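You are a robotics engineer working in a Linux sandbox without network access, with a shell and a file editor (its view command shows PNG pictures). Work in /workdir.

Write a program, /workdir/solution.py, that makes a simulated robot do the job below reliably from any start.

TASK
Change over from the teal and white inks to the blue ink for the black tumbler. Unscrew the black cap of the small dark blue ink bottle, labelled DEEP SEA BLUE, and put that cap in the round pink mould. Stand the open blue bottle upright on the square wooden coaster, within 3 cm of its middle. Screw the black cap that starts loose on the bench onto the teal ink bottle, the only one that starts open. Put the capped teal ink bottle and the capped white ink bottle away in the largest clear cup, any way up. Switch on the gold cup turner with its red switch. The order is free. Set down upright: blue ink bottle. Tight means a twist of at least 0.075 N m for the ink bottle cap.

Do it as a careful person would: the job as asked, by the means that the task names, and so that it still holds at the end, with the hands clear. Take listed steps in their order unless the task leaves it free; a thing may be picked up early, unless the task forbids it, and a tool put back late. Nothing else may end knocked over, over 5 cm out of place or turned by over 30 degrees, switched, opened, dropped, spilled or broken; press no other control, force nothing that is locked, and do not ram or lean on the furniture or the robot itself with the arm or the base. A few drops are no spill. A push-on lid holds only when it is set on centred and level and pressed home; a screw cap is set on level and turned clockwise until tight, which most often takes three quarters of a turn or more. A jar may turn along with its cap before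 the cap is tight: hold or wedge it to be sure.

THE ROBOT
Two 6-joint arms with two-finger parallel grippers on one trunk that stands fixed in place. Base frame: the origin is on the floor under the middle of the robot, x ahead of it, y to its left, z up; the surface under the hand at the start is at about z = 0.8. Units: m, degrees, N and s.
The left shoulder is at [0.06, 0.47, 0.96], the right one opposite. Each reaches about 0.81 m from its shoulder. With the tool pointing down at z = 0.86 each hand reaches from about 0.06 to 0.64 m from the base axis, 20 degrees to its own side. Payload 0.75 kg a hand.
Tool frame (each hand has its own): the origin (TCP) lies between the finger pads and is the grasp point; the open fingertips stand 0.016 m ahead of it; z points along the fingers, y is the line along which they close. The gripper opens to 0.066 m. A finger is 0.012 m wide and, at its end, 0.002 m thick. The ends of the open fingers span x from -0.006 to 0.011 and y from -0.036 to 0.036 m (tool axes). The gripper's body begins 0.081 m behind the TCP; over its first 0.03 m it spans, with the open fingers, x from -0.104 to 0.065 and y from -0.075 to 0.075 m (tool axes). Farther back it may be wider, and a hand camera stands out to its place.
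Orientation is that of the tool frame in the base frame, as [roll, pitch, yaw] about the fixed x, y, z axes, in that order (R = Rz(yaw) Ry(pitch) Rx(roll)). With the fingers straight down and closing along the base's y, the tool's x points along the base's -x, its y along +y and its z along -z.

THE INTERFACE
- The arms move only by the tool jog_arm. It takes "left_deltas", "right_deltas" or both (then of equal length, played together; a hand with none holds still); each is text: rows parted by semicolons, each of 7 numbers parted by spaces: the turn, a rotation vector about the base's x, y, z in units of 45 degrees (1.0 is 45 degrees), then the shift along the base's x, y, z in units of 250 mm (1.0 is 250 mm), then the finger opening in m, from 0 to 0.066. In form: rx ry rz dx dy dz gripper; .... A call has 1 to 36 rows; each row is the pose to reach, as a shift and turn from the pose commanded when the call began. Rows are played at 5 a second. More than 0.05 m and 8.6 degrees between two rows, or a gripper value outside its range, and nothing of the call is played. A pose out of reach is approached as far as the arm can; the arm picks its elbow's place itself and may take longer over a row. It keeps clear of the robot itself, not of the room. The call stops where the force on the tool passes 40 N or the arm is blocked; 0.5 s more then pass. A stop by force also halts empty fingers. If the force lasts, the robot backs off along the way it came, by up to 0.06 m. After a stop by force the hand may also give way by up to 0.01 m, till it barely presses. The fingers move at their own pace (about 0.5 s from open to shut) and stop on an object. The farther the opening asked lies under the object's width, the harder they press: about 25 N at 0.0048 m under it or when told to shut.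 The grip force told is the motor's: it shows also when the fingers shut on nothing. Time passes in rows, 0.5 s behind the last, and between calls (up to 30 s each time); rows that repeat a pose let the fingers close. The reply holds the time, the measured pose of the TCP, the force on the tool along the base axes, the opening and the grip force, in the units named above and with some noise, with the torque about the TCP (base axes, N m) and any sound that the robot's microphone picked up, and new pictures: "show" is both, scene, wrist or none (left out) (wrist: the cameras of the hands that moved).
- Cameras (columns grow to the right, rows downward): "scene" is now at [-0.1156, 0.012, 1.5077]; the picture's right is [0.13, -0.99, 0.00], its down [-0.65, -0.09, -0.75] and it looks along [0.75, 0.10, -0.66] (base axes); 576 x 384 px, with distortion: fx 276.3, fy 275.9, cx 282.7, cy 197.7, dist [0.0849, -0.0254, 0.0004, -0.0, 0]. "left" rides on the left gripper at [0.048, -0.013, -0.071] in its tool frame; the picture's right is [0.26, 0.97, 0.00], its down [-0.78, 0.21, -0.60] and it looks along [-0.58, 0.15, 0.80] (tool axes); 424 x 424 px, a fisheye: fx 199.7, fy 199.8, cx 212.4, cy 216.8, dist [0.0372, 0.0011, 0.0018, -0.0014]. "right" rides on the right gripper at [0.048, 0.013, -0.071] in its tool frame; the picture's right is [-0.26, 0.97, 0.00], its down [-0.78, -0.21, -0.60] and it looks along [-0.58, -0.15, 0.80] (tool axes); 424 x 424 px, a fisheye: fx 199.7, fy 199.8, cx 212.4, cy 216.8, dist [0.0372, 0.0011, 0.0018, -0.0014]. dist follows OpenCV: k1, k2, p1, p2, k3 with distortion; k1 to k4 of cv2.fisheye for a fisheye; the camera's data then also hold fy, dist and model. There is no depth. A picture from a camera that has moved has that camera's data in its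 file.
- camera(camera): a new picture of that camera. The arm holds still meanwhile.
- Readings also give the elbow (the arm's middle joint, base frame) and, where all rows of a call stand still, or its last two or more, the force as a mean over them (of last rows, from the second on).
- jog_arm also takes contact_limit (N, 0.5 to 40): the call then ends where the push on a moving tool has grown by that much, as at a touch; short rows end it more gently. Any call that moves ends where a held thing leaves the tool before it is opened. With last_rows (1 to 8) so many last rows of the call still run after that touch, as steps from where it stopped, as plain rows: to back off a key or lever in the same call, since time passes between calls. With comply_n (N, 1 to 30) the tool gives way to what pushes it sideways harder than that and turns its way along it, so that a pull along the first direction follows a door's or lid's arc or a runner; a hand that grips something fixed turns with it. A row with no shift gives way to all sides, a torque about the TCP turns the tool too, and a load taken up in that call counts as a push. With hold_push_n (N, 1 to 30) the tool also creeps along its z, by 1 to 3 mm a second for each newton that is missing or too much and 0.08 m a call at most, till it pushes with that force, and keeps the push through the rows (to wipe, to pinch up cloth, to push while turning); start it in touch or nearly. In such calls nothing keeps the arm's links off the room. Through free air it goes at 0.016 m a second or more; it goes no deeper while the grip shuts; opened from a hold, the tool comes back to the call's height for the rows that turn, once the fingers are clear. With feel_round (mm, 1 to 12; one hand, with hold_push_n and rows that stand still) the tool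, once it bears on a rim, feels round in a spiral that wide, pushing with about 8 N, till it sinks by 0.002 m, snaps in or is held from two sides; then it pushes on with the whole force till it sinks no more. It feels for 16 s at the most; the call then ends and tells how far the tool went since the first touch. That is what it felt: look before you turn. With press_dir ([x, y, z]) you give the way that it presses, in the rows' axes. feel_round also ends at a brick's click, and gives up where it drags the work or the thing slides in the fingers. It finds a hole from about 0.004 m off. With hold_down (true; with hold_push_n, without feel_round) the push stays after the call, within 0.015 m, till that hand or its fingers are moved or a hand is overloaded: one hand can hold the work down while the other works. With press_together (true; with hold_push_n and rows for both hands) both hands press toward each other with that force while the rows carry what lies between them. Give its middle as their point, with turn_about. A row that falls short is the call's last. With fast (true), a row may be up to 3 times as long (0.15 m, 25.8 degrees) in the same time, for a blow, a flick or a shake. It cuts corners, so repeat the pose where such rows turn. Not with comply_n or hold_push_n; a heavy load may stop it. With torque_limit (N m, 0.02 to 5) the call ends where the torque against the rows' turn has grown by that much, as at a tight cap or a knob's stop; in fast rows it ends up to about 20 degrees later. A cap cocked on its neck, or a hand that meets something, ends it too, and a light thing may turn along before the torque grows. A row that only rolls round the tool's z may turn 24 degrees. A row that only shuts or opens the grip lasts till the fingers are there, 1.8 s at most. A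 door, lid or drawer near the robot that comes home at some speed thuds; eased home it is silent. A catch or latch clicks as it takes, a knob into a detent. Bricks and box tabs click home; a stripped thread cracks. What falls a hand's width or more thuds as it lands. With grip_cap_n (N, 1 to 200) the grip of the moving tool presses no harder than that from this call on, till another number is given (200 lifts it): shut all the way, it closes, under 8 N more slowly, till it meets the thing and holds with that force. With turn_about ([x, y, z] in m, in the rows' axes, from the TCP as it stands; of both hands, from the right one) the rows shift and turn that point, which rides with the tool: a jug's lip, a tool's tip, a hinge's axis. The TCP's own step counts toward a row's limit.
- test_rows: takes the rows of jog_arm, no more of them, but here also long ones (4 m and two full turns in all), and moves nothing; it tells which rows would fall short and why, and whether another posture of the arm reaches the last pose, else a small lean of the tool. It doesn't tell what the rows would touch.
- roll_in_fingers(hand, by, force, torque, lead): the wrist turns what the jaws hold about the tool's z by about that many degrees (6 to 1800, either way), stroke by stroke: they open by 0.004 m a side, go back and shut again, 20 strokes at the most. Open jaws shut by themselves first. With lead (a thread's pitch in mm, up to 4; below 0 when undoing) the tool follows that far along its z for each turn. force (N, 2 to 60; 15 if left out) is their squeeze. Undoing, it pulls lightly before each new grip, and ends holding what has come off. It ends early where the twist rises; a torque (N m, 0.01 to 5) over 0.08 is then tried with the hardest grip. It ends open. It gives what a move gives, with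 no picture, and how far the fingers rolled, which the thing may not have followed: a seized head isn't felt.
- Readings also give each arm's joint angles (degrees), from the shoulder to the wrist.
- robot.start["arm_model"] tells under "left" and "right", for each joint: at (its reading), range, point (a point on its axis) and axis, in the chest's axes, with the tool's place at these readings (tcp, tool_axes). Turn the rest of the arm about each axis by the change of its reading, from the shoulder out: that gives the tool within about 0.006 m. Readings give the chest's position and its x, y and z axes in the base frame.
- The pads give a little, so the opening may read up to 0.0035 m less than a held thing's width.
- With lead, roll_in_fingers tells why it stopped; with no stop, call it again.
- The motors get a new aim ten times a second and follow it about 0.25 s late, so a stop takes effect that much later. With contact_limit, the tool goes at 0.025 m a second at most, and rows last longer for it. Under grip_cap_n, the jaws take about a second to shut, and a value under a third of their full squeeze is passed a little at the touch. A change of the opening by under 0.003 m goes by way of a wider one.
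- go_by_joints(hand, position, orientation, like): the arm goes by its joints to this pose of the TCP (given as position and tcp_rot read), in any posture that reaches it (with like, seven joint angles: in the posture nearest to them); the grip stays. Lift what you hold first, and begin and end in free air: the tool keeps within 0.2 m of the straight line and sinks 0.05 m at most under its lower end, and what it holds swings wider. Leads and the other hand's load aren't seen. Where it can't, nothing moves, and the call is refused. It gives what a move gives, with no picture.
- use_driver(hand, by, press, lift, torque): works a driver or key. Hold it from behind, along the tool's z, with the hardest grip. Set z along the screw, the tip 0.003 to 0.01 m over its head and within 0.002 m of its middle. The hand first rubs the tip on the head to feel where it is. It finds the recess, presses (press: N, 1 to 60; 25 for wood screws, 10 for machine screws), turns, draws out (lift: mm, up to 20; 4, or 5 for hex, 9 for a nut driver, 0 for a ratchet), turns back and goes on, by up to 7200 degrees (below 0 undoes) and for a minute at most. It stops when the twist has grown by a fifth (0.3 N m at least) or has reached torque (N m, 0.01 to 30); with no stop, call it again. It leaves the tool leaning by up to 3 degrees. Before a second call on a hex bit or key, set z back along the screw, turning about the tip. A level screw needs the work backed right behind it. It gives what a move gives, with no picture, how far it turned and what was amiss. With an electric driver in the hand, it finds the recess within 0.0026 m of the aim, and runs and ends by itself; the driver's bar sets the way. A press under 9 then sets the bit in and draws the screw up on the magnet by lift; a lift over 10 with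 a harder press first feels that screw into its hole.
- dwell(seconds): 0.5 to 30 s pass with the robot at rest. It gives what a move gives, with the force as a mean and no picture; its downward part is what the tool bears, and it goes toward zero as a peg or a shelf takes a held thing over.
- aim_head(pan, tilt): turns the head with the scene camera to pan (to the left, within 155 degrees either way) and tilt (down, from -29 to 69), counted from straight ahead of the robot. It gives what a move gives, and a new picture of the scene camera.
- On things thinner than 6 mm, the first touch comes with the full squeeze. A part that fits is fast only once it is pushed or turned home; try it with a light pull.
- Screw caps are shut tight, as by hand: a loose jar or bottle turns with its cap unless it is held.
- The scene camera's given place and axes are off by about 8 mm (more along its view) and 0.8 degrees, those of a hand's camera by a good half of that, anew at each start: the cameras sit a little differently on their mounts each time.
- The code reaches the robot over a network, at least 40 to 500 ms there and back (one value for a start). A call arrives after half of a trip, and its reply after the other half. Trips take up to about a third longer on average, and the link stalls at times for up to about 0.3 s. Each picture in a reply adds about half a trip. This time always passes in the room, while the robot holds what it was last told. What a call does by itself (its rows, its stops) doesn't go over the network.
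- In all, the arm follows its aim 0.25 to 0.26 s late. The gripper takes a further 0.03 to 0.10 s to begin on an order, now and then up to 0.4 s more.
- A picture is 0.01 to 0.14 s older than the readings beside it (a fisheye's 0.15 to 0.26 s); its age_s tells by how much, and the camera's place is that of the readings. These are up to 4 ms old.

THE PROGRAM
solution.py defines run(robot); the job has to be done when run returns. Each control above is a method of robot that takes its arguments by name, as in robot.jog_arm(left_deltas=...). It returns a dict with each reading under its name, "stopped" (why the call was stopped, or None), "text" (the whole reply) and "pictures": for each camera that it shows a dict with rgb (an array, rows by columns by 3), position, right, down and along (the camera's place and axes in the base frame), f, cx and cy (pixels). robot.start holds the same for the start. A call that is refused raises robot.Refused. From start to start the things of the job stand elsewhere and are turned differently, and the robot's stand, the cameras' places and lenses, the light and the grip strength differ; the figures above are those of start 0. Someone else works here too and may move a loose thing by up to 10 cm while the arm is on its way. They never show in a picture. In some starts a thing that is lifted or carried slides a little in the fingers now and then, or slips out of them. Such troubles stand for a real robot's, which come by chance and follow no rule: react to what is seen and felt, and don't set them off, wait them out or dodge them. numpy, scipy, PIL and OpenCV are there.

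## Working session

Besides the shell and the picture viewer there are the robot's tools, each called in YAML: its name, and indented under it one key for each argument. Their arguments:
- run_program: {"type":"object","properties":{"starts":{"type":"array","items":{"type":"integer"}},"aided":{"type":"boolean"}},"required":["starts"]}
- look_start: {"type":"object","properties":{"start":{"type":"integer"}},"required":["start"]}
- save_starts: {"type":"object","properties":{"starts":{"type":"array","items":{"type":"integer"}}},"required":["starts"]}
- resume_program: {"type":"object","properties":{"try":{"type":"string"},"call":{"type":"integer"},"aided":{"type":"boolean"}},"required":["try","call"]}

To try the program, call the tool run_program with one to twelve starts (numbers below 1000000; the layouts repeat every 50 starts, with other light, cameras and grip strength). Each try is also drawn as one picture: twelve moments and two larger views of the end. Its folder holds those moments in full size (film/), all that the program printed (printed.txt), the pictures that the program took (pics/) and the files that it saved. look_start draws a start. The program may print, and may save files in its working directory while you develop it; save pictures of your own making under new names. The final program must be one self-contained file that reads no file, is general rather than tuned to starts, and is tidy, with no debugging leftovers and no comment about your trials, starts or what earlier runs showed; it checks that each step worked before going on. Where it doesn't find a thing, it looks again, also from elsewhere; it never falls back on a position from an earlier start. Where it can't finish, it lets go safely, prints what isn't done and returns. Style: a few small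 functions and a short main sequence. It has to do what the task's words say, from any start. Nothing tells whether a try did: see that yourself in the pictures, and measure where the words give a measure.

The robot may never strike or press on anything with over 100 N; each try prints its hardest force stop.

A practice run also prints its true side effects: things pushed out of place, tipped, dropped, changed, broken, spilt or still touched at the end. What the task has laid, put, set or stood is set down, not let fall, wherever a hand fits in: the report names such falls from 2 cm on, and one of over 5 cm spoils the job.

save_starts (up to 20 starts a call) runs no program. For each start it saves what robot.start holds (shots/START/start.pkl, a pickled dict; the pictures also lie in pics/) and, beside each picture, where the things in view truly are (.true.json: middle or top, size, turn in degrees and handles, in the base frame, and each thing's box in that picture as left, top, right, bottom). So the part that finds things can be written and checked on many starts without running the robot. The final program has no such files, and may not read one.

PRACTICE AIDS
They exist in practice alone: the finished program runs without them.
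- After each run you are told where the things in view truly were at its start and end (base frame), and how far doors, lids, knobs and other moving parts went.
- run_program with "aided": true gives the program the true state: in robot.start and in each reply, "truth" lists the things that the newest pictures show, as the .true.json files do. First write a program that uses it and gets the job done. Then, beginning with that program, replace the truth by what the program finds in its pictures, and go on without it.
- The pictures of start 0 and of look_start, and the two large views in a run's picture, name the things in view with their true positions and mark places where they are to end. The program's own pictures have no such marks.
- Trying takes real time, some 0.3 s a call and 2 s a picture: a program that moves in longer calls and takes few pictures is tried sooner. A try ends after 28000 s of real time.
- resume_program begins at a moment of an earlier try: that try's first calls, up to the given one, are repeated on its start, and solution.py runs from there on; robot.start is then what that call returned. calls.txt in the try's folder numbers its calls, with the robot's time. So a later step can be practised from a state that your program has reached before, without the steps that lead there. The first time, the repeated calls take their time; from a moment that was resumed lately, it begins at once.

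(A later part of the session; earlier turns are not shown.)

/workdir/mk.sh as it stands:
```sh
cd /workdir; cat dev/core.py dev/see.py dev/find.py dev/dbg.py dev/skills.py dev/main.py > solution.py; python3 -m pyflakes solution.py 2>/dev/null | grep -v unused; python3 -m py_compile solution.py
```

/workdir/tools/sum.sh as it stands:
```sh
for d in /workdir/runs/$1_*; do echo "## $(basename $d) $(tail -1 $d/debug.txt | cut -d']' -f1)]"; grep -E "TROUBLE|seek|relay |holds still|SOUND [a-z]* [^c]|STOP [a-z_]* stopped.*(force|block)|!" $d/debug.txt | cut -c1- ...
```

View /workdir/view/endcup_040.png

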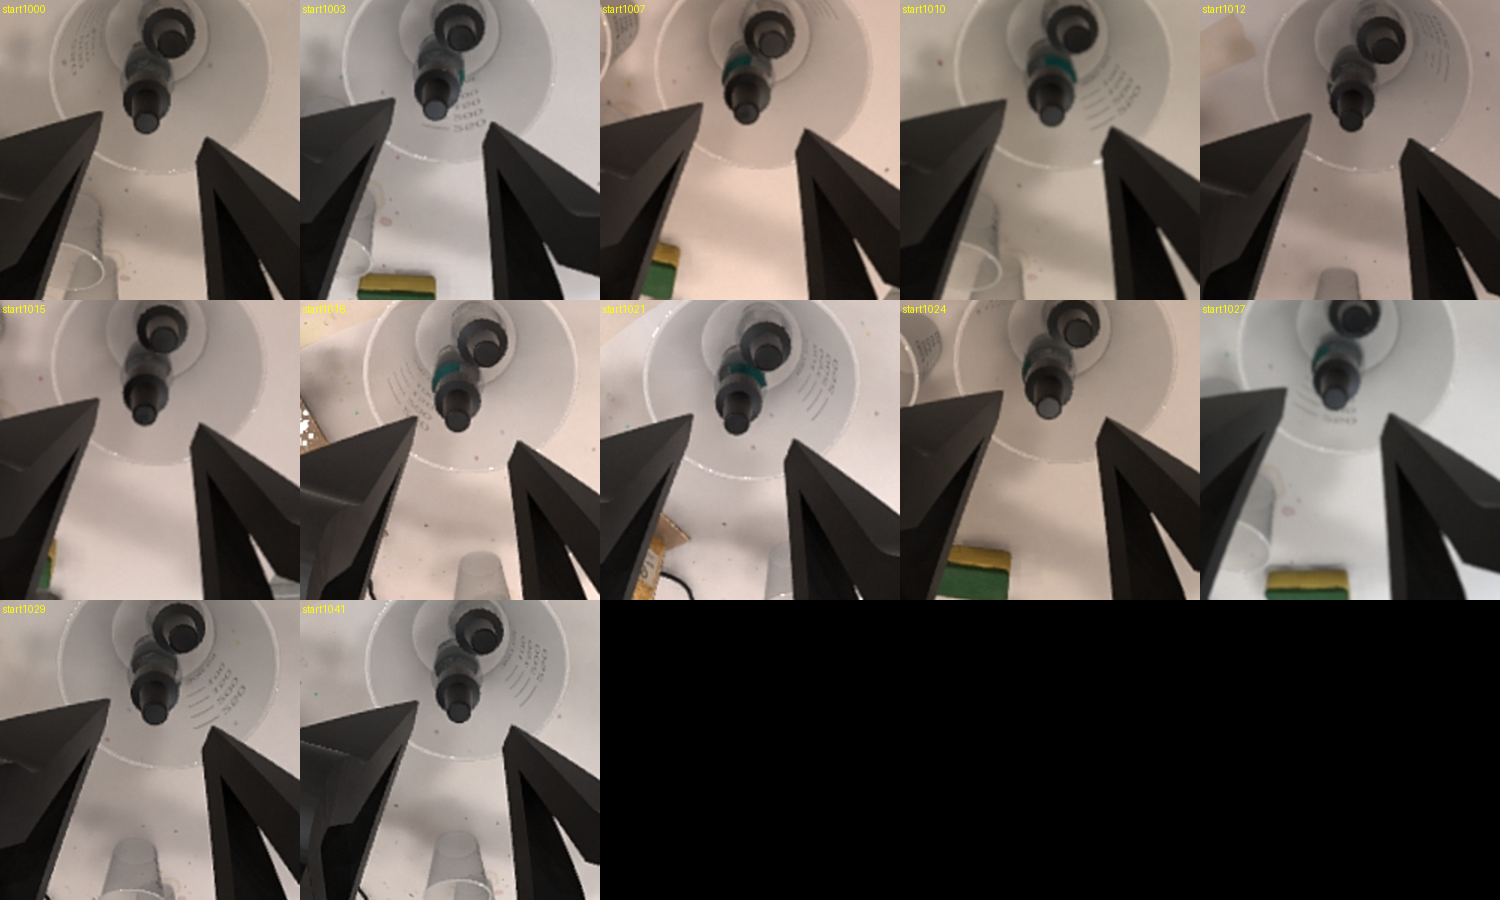

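View /workdir/view/a18.png

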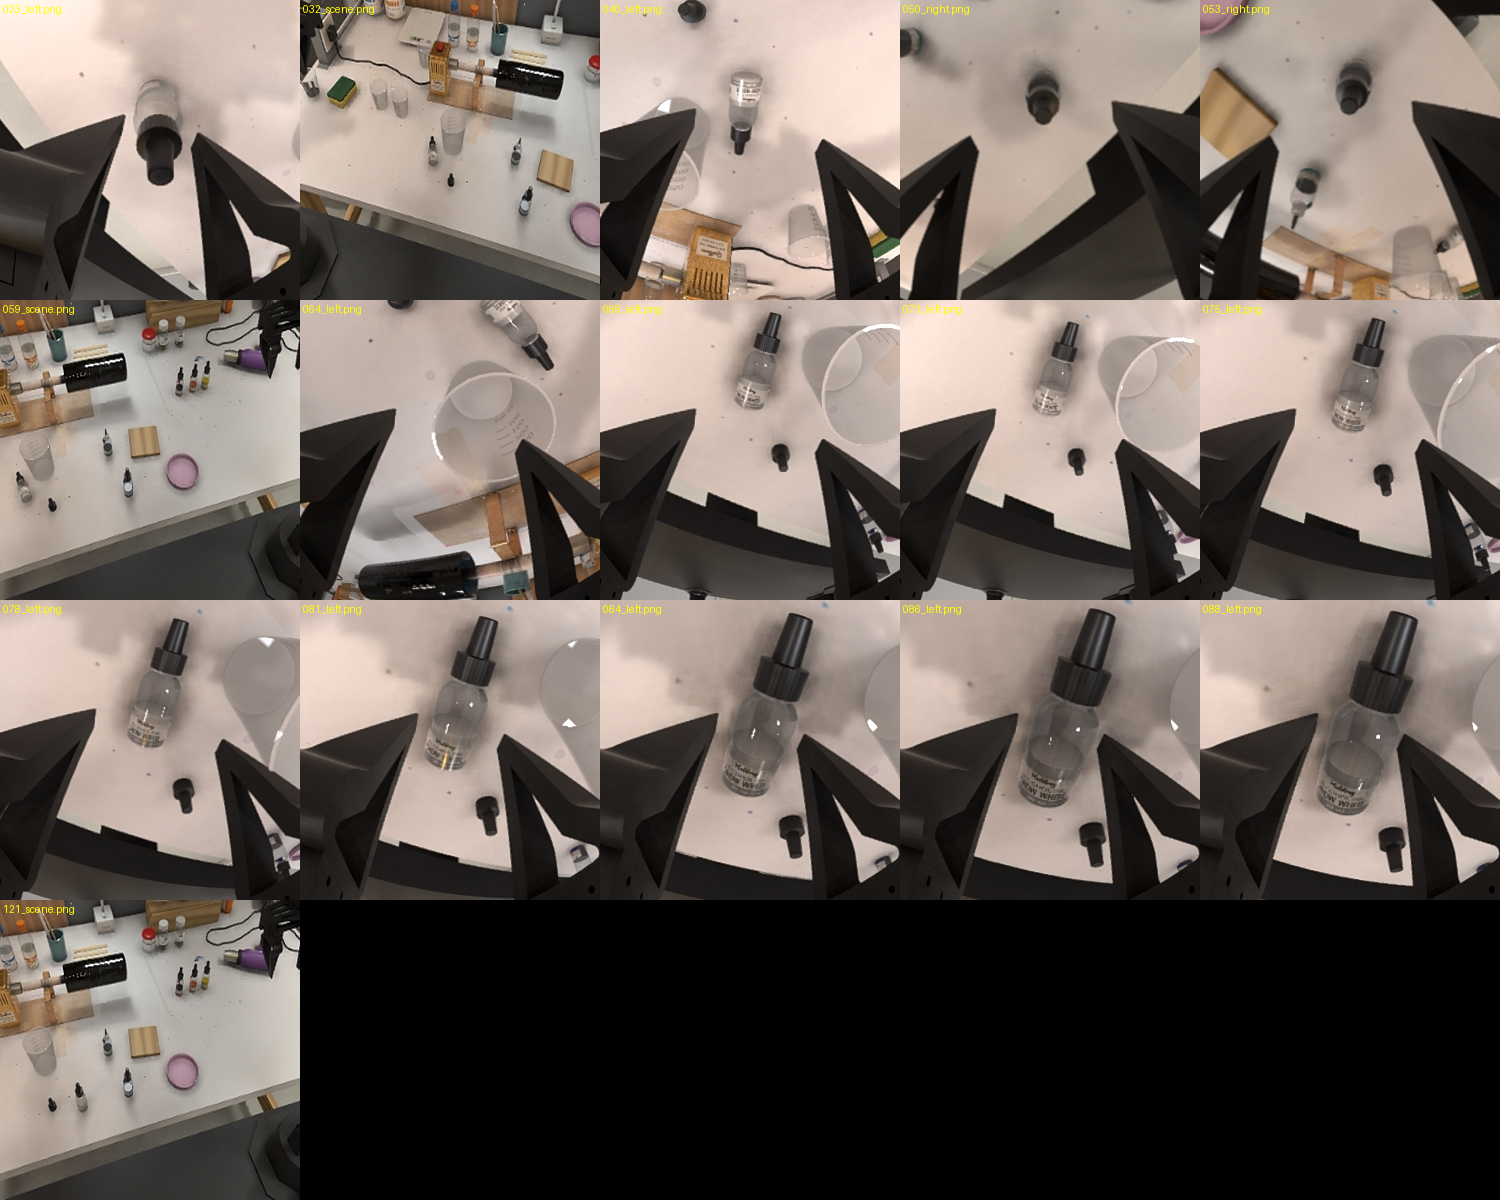

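```bash
cd /workdir; cp solution.py /tmp/final_v2.py; sed -n '/^def screw_on/,/^def hand_over/p' dev/skills.py; sh mk.sh
```

```text
def screw_on(arm, p, roll):
    """Sets the held cap on the open bottle at p and turns it till the bottle hangs from it."""
    R = arm.axes(p, roll)
    seat = p + UP * CAP_FOOT - R @ arm.foot
    check_grip(arm)
    arm.step(seat + UP * 0.036, R, 0.005)
    for height in (0.022, 0.019, 0.017):
        arm.step(seat + UP * height, R, 0.004)
        say('  near', mm(arm.p - seat))
        if apart(arm.p, seat) < 0.001:
            break
    for height, push in ((0.007, 0), (0.002, 7)):
        arm.step(seat + UP * height, R, 0.004, push, learn=False)
        show(arm, f'pushed {mm(arm.p - seat)}')
        if arm.p[2] - seat[2] > 0.013:
            break
    else:
        arm.spin(320, -0.003)
    show(arm, f'spun {mm(arm.p + arm.R @ arm.foot - p)}')
    askew = arm.p[2] - seat[2] > 0.006
    need(hangs(arm) or not arm.holds, 'the thread did not take')
    arm.load, arm.foot = DARK, arm.foot + UP * CAP_FOOT
    if askew and arm.holds:
        uncap(arm, p)
        raise Trouble('the cap sat askew')
    arm.origin = p, 0, 0


def hand_over(turner, holder):
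```

run_program:
  starts: [1024,1027,36]
  aided: true

```text
start 1024: the program ran to its end; ended at 388 s after 277 calls; force stops 0; side effects: none; picture: runs/041_start1024/film.png
truly, at the start (base frame, m): blue ink bottle middle [0.3, -0.15, 0.843], turned -90.0 degrees; coaster mould middle [0.358, -0.43, 0.807], turned -49.0 degrees; wooden coaster middle [0.408, -0.145, 0.806], turned 35.0 degrees; teal ink bottle middle [0.261, -0.036, 0.843], turned -171.0 degrees; large mixing cup middle [0.404, 0.32, 0.845], turned 35.0 degrees; white ink bottle middle [0.3, 0.2, 0.843], turned -90.0 degrees; turner switch middle [0.65, 0.204, 0.941], turned to -12.0 degrees (shut -12.0, open 12.0); ink bottle cap middle [0.3, -0.15, 0.873], turned -90.0 degrees; ink bottle cap middle [0.3, 0.2, 0.873], turned -90.0 degrees; ink bottle cap middle [0.32, 0.08, 0.817], turned -90.0 degrees
truly, at the end (base frame, m): blue ink bottle middle [0.411, -0.141, 0.855], turned -22.0 degrees; coaster mould middle [0.358, -0.43, 0.807], turned -49.0 degrees; wooden coaster middle [0.408, -0.145, 0.806], turned 35.0 degrees; teal ink bottle middle [0.414, 0.336, 0.847], turned -169.0 degrees; large mixing cup middle [0.406, 0.321, 0.845], turned 35.0 degrees; white ink bottle middle [0.402, 0.307, 0.847], turned -67.0 degrees; turner switch middle [0.65, 0.204, 0.941], turned to 12.0 degrees (shut -12.0, open 12.0); ink bottle cap middle [0.414, 0.336, 0.877], turned -106.0 degrees; ink bottle cap middle [0.402, 0.307, 0.877], turned -67.0 degrees; ink bottle cap middle [0.359, -0.423, 0.821], turned 167.0 degrees; mixing cup middle [0.525, 0.405, 0.833], turned -108.0 degrees; sponge middle [0.52, 0.56, 0.816]; mixing cup middle [0.515, 0.32, 0.833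], turned -94.0 degrees; ink bottle cap middle [0.596, -0.479, 0.873], turned -69.0 degrees; ink bottle cap middle [0.596, -0.529, 0.873], turned -91.0 degrees; ink bottle cap middle [0.597, -0.423, 0.873], turned -89.0 degrees
truly, parts that move: turner switch turns from -12 (shut) to 12 (open) degrees: -12 at the start, -12 to 12 on the way, 12 at the end; drive socket turns from 0 (shut) to 360 (open) degrees: 0 at the start, 0 to 79.3 on the way, 79.3 at the end; kitchen scale tare button slides from 0 (shut) to 2 (open) mm: -0 at the start, -0 to -0 on the way, -0 at the end

start 1027: the program ran to its end; ended at 487 s after 302 calls; force stops 0; side effects: none; picture: runs/041_start1027/film.png
truly, at the start (base frame, m): blue ink bottle middle [0.3, -0.2, 0.843], turned -90.0 degrees; coaster mould middle [0.37, -0.388, 0.807], turned -157.0 degrees; wooden coaster middle [0.433, -0.226, 0.806], turned 97.0 degrees; teal ink bottle middle [0.292, -0.139, 0.843], turned 147.0 degrees; large mixing cup middle [0.402, 0.241, 0.845], turned 151.0 degrees; white ink bottle middle [0.3, 0.15, 0.843], turned -90.0 degrees; turner switch middle [0.65, 0.154, 0.941], turned to -12.0 degrees (shut -12.0, open 12.0); ink bottle cap middle [0.3, 0.15, 0.873], turned -90.0 degrees; ink bottle cap middle [0.3, -0.2, 0.873], turned -90.0 degrees; ink bottle cap middle [0.32, 0.03, 0.817], turned -90.0 degrees
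truly, at the end (base frame, m): blue ink bottle middle [0.437, -0.219, 0.855], turned -29.0 degrees; coaster mould middle [0.371, -0.388, 0.807], turned -157.0 degrees; wooden coaster middle [0.433, -0.226, 0.806], turned 97.0 degrees; teal ink bottle middle [0.414, 0.252, 0.847], turned 135.0 degrees; large mixing cup middle [0.405, 0.24, 0.845], turned 152.0 degrees; white ink bottle middle [0.397, 0.227, 0.847], turned -72.0 degrees; turner switch middle [0.651, 0.154, 0.941], turned to 12.0 degrees (shut -12.0, open 12.0); ink bottle cap middle [0.373, -0.379, 0.821], turned 173.0 degrees; ink bottle cap middle [0.414, 0.252, 0.877], turned -120.0 degrees; ink bottle cap middle [0.397, 0.227, 0.877], turned -72.0 degrees; sponge middle [0.52, 0.51, 0.816]; mixing cup middle [0.525, 0.355, 0.833], turned -108.0 degrees; used cup middle [0.5, 0.625, 0.833], turned -110.0 degrees; ink bottle cap middle [0.597, -0.473, 0.873], turned -89.0 degrees; ink bottle cap middle [0.595, -0.529, 0.873], turned -69.0 degrees; ink bottle cap middle [0.596, -0.579, 0.873], turned -91.0 degrees
truly, parts that move: turner switch turns from -12 (shut) to 12 (open) degrees: -12 at the start, -12 to 12 on the way, 12 at the end; drive socket turns from 0 (shut) to 360 (open) degrees: 0 at the start, 0 to 86.2 on the way, 86.2 at the end; kitchen scale tare button slides from 0 (shut) to 2 (open) mm: -0 at the start, -0 to -0 on the way, -0 at the end

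start 36: the program ran to its end; ended at 414 s after 270 calls; force stops 0; side effects: none; picture: runs/041_start36/film.png
truly, at the start (base frame, m): blue ink bottle middle [0.3, -0.05, 0.843], turned -90.0 degrees; coaster mould middle [0.325, -0.298, 0.807], turned 75.0 degrees; wooden coaster middle [0.412, -0.123, 0.806], turned -26.0 degrees; teal ink bottle middle [0.372, 0.142, 0.843], turned -121.0 degrees; large mixing cup middle [0.359, 0.378, 0.845], turned 100.0 degrees; white ink bottle middle [0.3, 0.3, 0.843], turned -90.0 degrees; turner switch middle [0.65, 0.304, 0.941], turned to -12.0 degrees (shut -12.0, open 12.0); ink bottle cap middle [0.3, 0.3, 0.873], turned -90.0 degrees; ink bottle cap middle [0.32, 0.18, 0.817], turned -90.0 degrees; ink bottle cap middle [0.596, -0.429, 0.873], turned -91.0 degrees; ink bottle cap middle [0.596, -0.379, 0.873], turned -69.0 degrees; mixing cup middle [0.515, 0.42, 0.833], turned -94.0 degrees; ink bottle cap middle [0.597, -0.323, 0.873], turned -89.0 degrees; yellow ink bottle middle [0.596, -0.429, 0.843], turned -91.0 degrees
truly, at the end (base frame, m): blue ink bottle middle [0.407, -0.125, 0.855], turned -45.0 degrees; coaster mould middle [0.325, -0.298, 0.807], turned 75.0 degrees; wooden coaster middle [0.412, -0.123, 0.806], turned -26.0 degrees; teal ink bottle middle [0.373, 0.393, 0.847], turned -149.0 degrees; large mixing cup middle [0.366, 0.378, 0.845], turned 99.0 degrees; white ink bottle middle [0.361, 0.364, 0.847], turned -79.0 degrees; turner switch middle [0.65, 0.304, 0.941], turned to 12.0 degrees (shut -12.0, open 12.0); ink bottle cap middle [0.373, 0.393, 0.877], turned 5.0 degrees; ink bottle cap middle [0.361, 0.364, 0.877], turned -79.0 degrees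; ink bottle cap middle [0.32, -0.299, 0.821], turned 174.0 degrees; mixing cup middle [0.515, 0.42, 0.833], turned -94.0 degrees; mixing cup middle [0.525, 0.505, 0.833], turned -108.0 degrees; ink bottle cap middle [0.596, -0.429, 0.873], turned -91.0 degrees; ink bottle cap middle [0.596, -0.379, 0.873], turned -69.0 degrees; ink bottle cap middle [0.597, -0.323, 0.873], turned -89.0 degrees; yellow ink bottle middle [0.596, -0.429, 0.843], turned -91.0 degrees
truly, parts that move: turner switch turns from -12 (shut) to 12 (open) degrees: -12 at the start, -12 to 12 on the way, 12 at the end; drive socket turns from 0 (shut) to 360 (open) degrees: 0 at the start, 0 to 83.5 on the way, 83.5 at the end; kitchen scale tare button slides from 0 (shut) to 2 (open) mm: -0 at the start, -0 to -0 on the way, -0 at the end
```

```bash
cd /workdir; cp /tmp/final_v2.py solution.py; for s in 1024 1027 36; do echo "== $s"; grep -E "  near|pushed|spun|take cap" runs/041_start$s/debug.txt | sed -E 's/\| tcp.*w /w /; s/Mz.*\| teal/ /' | cut -c1-190; done; echo; echo "all earlier first pushes:"; grep -h -m1 "pushed" runs/032_*/debug.txt runs/029_*/debug.txt | sed -E 's/.*pushed (\[[^]]*\]).*cap (\[[^]]*\]) tilt ([0-9.]+).*/\1 \2 \3/' | cut -c1-60
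```

```text
== 1024
[181 240s] take cap roll -160 width 0.0211 foot [ 2.  -0.  19.1] force 21.1
[191 256s]   near [ 0.4 -0.3 21.9]
[193 258s] pushed [ 0.9 -1.3  9.8] w -171 cap [1, -1, 40] tilt 1 rel 69
[195 260s] pushed [ 0.9 -2.   8. ] w -171 cap [1, -2, 40] tilt 3 rel 71
[197 264s] spun [ 1.1 -0.2 52.1] w -180 cap [0, 1, 30] tilt 1 rel 131
== 1027
[212 333s] take cap roll -160 width 0.0208 foot [ 2.5 -0.  18.7] force 30.3
[222 350s]   near [-1.3 -0.8 22.9]
[223 352s]   near [ 0.7  0.4 19.4]
[225 354s] pushed [ 0.6 -0.4  9.8] w 160 cap [1, -1, 41] tilt 2 rel 101
[227 357s] pushed [0.2 0.5 4.8] w 160 cap [0, 0, 32] tilt 0 rel 106
[229 361s] spun [ 1.1  0.8 53.7] w 152 cap [0, 0, 30] tilt 1 rel 158
== 36
[179 265s] take cap roll -40 width 0.0203 foot [ 2.7 -0.  18.7] force 32.8
[190 284s]   near [-0.7  0.7 23.6]
[192 286s] pushed [ 1.8 -0.9 10.5] w -121 cap [0, -1, 40] tilt 2 rel 153
[194 288s] pushed [-0.7 -1.3  1.5] w -118 cap [0, 0, 32] tilt 1 rel 154
[196 293s] spun [ 0.  -0.7 55.1] w -122 cap [-1, 0, 30] tilt 2 rel 200

all earlier first pushes:
[ 0.2 -1.2 11.5] [0, -1, 40] 2
[-0.3 -0.2  7.2] [0, 0, 34] 2
[ 0.  -0.3  7.1] [0, -1, 37] 1
[0.5 0.7 8. ] [0, 0, 37] 1
[ 0.6 -0.9 10.7] [0, -1, 40] 1
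[ 1.4 -0.5 10. ] [1, 0, 40] 1
[-0.3 -0.1  5.8] [-1, 0, 36] 2
[ 1.6 -1.5 10.4] [1, -1, 40] 1
[ 0.4 -0.4 10.4] [0, 0, 40] 2
[ 0.1 -0.4  9.2] [0, 0, 38] 2
[ 0.9 -0.6  9.4] [0, -1, 40] 2
[ 0.  -0.   6.2] [0, 0, 35] 2
[ 0.   0.4 10.6] [0, 0, 40] 1
[ 0.4 -1.1  9.5] [-1, -2, 40] 1
[0.1 0.6 7.8] [0, 0, 35] 0
[ 0.1 -0.2  6.3] [-1, 0, 36] 2
[-0.2 -0.8  9. ] [0, -1, 40] 3
[ 0.6 -1.1 11. ] [1, -1, 40] 1
[ 1.  -1.   9.4] [1, -1, 40] 1
[-0.6 -1.9 10.6] [-1, 0, 40] 3
[ 0.2 -0.   9.7] [0, 0, 40] 1
[ 0.3 -1.3  9.9] [1, -1, 40] 2
[-0.7 -0.6  8.5] [0, -1, 38] 2
[-0.1  0.1  8.1] [0, 0, 37] 1
```

```bash
cd /workdir; cmp solution.py /tmp/final_v2.py && echo same; grep -cE "say\(|show\(|Log\b|pickle|open\(" solution.py
```

```text
same
0
```

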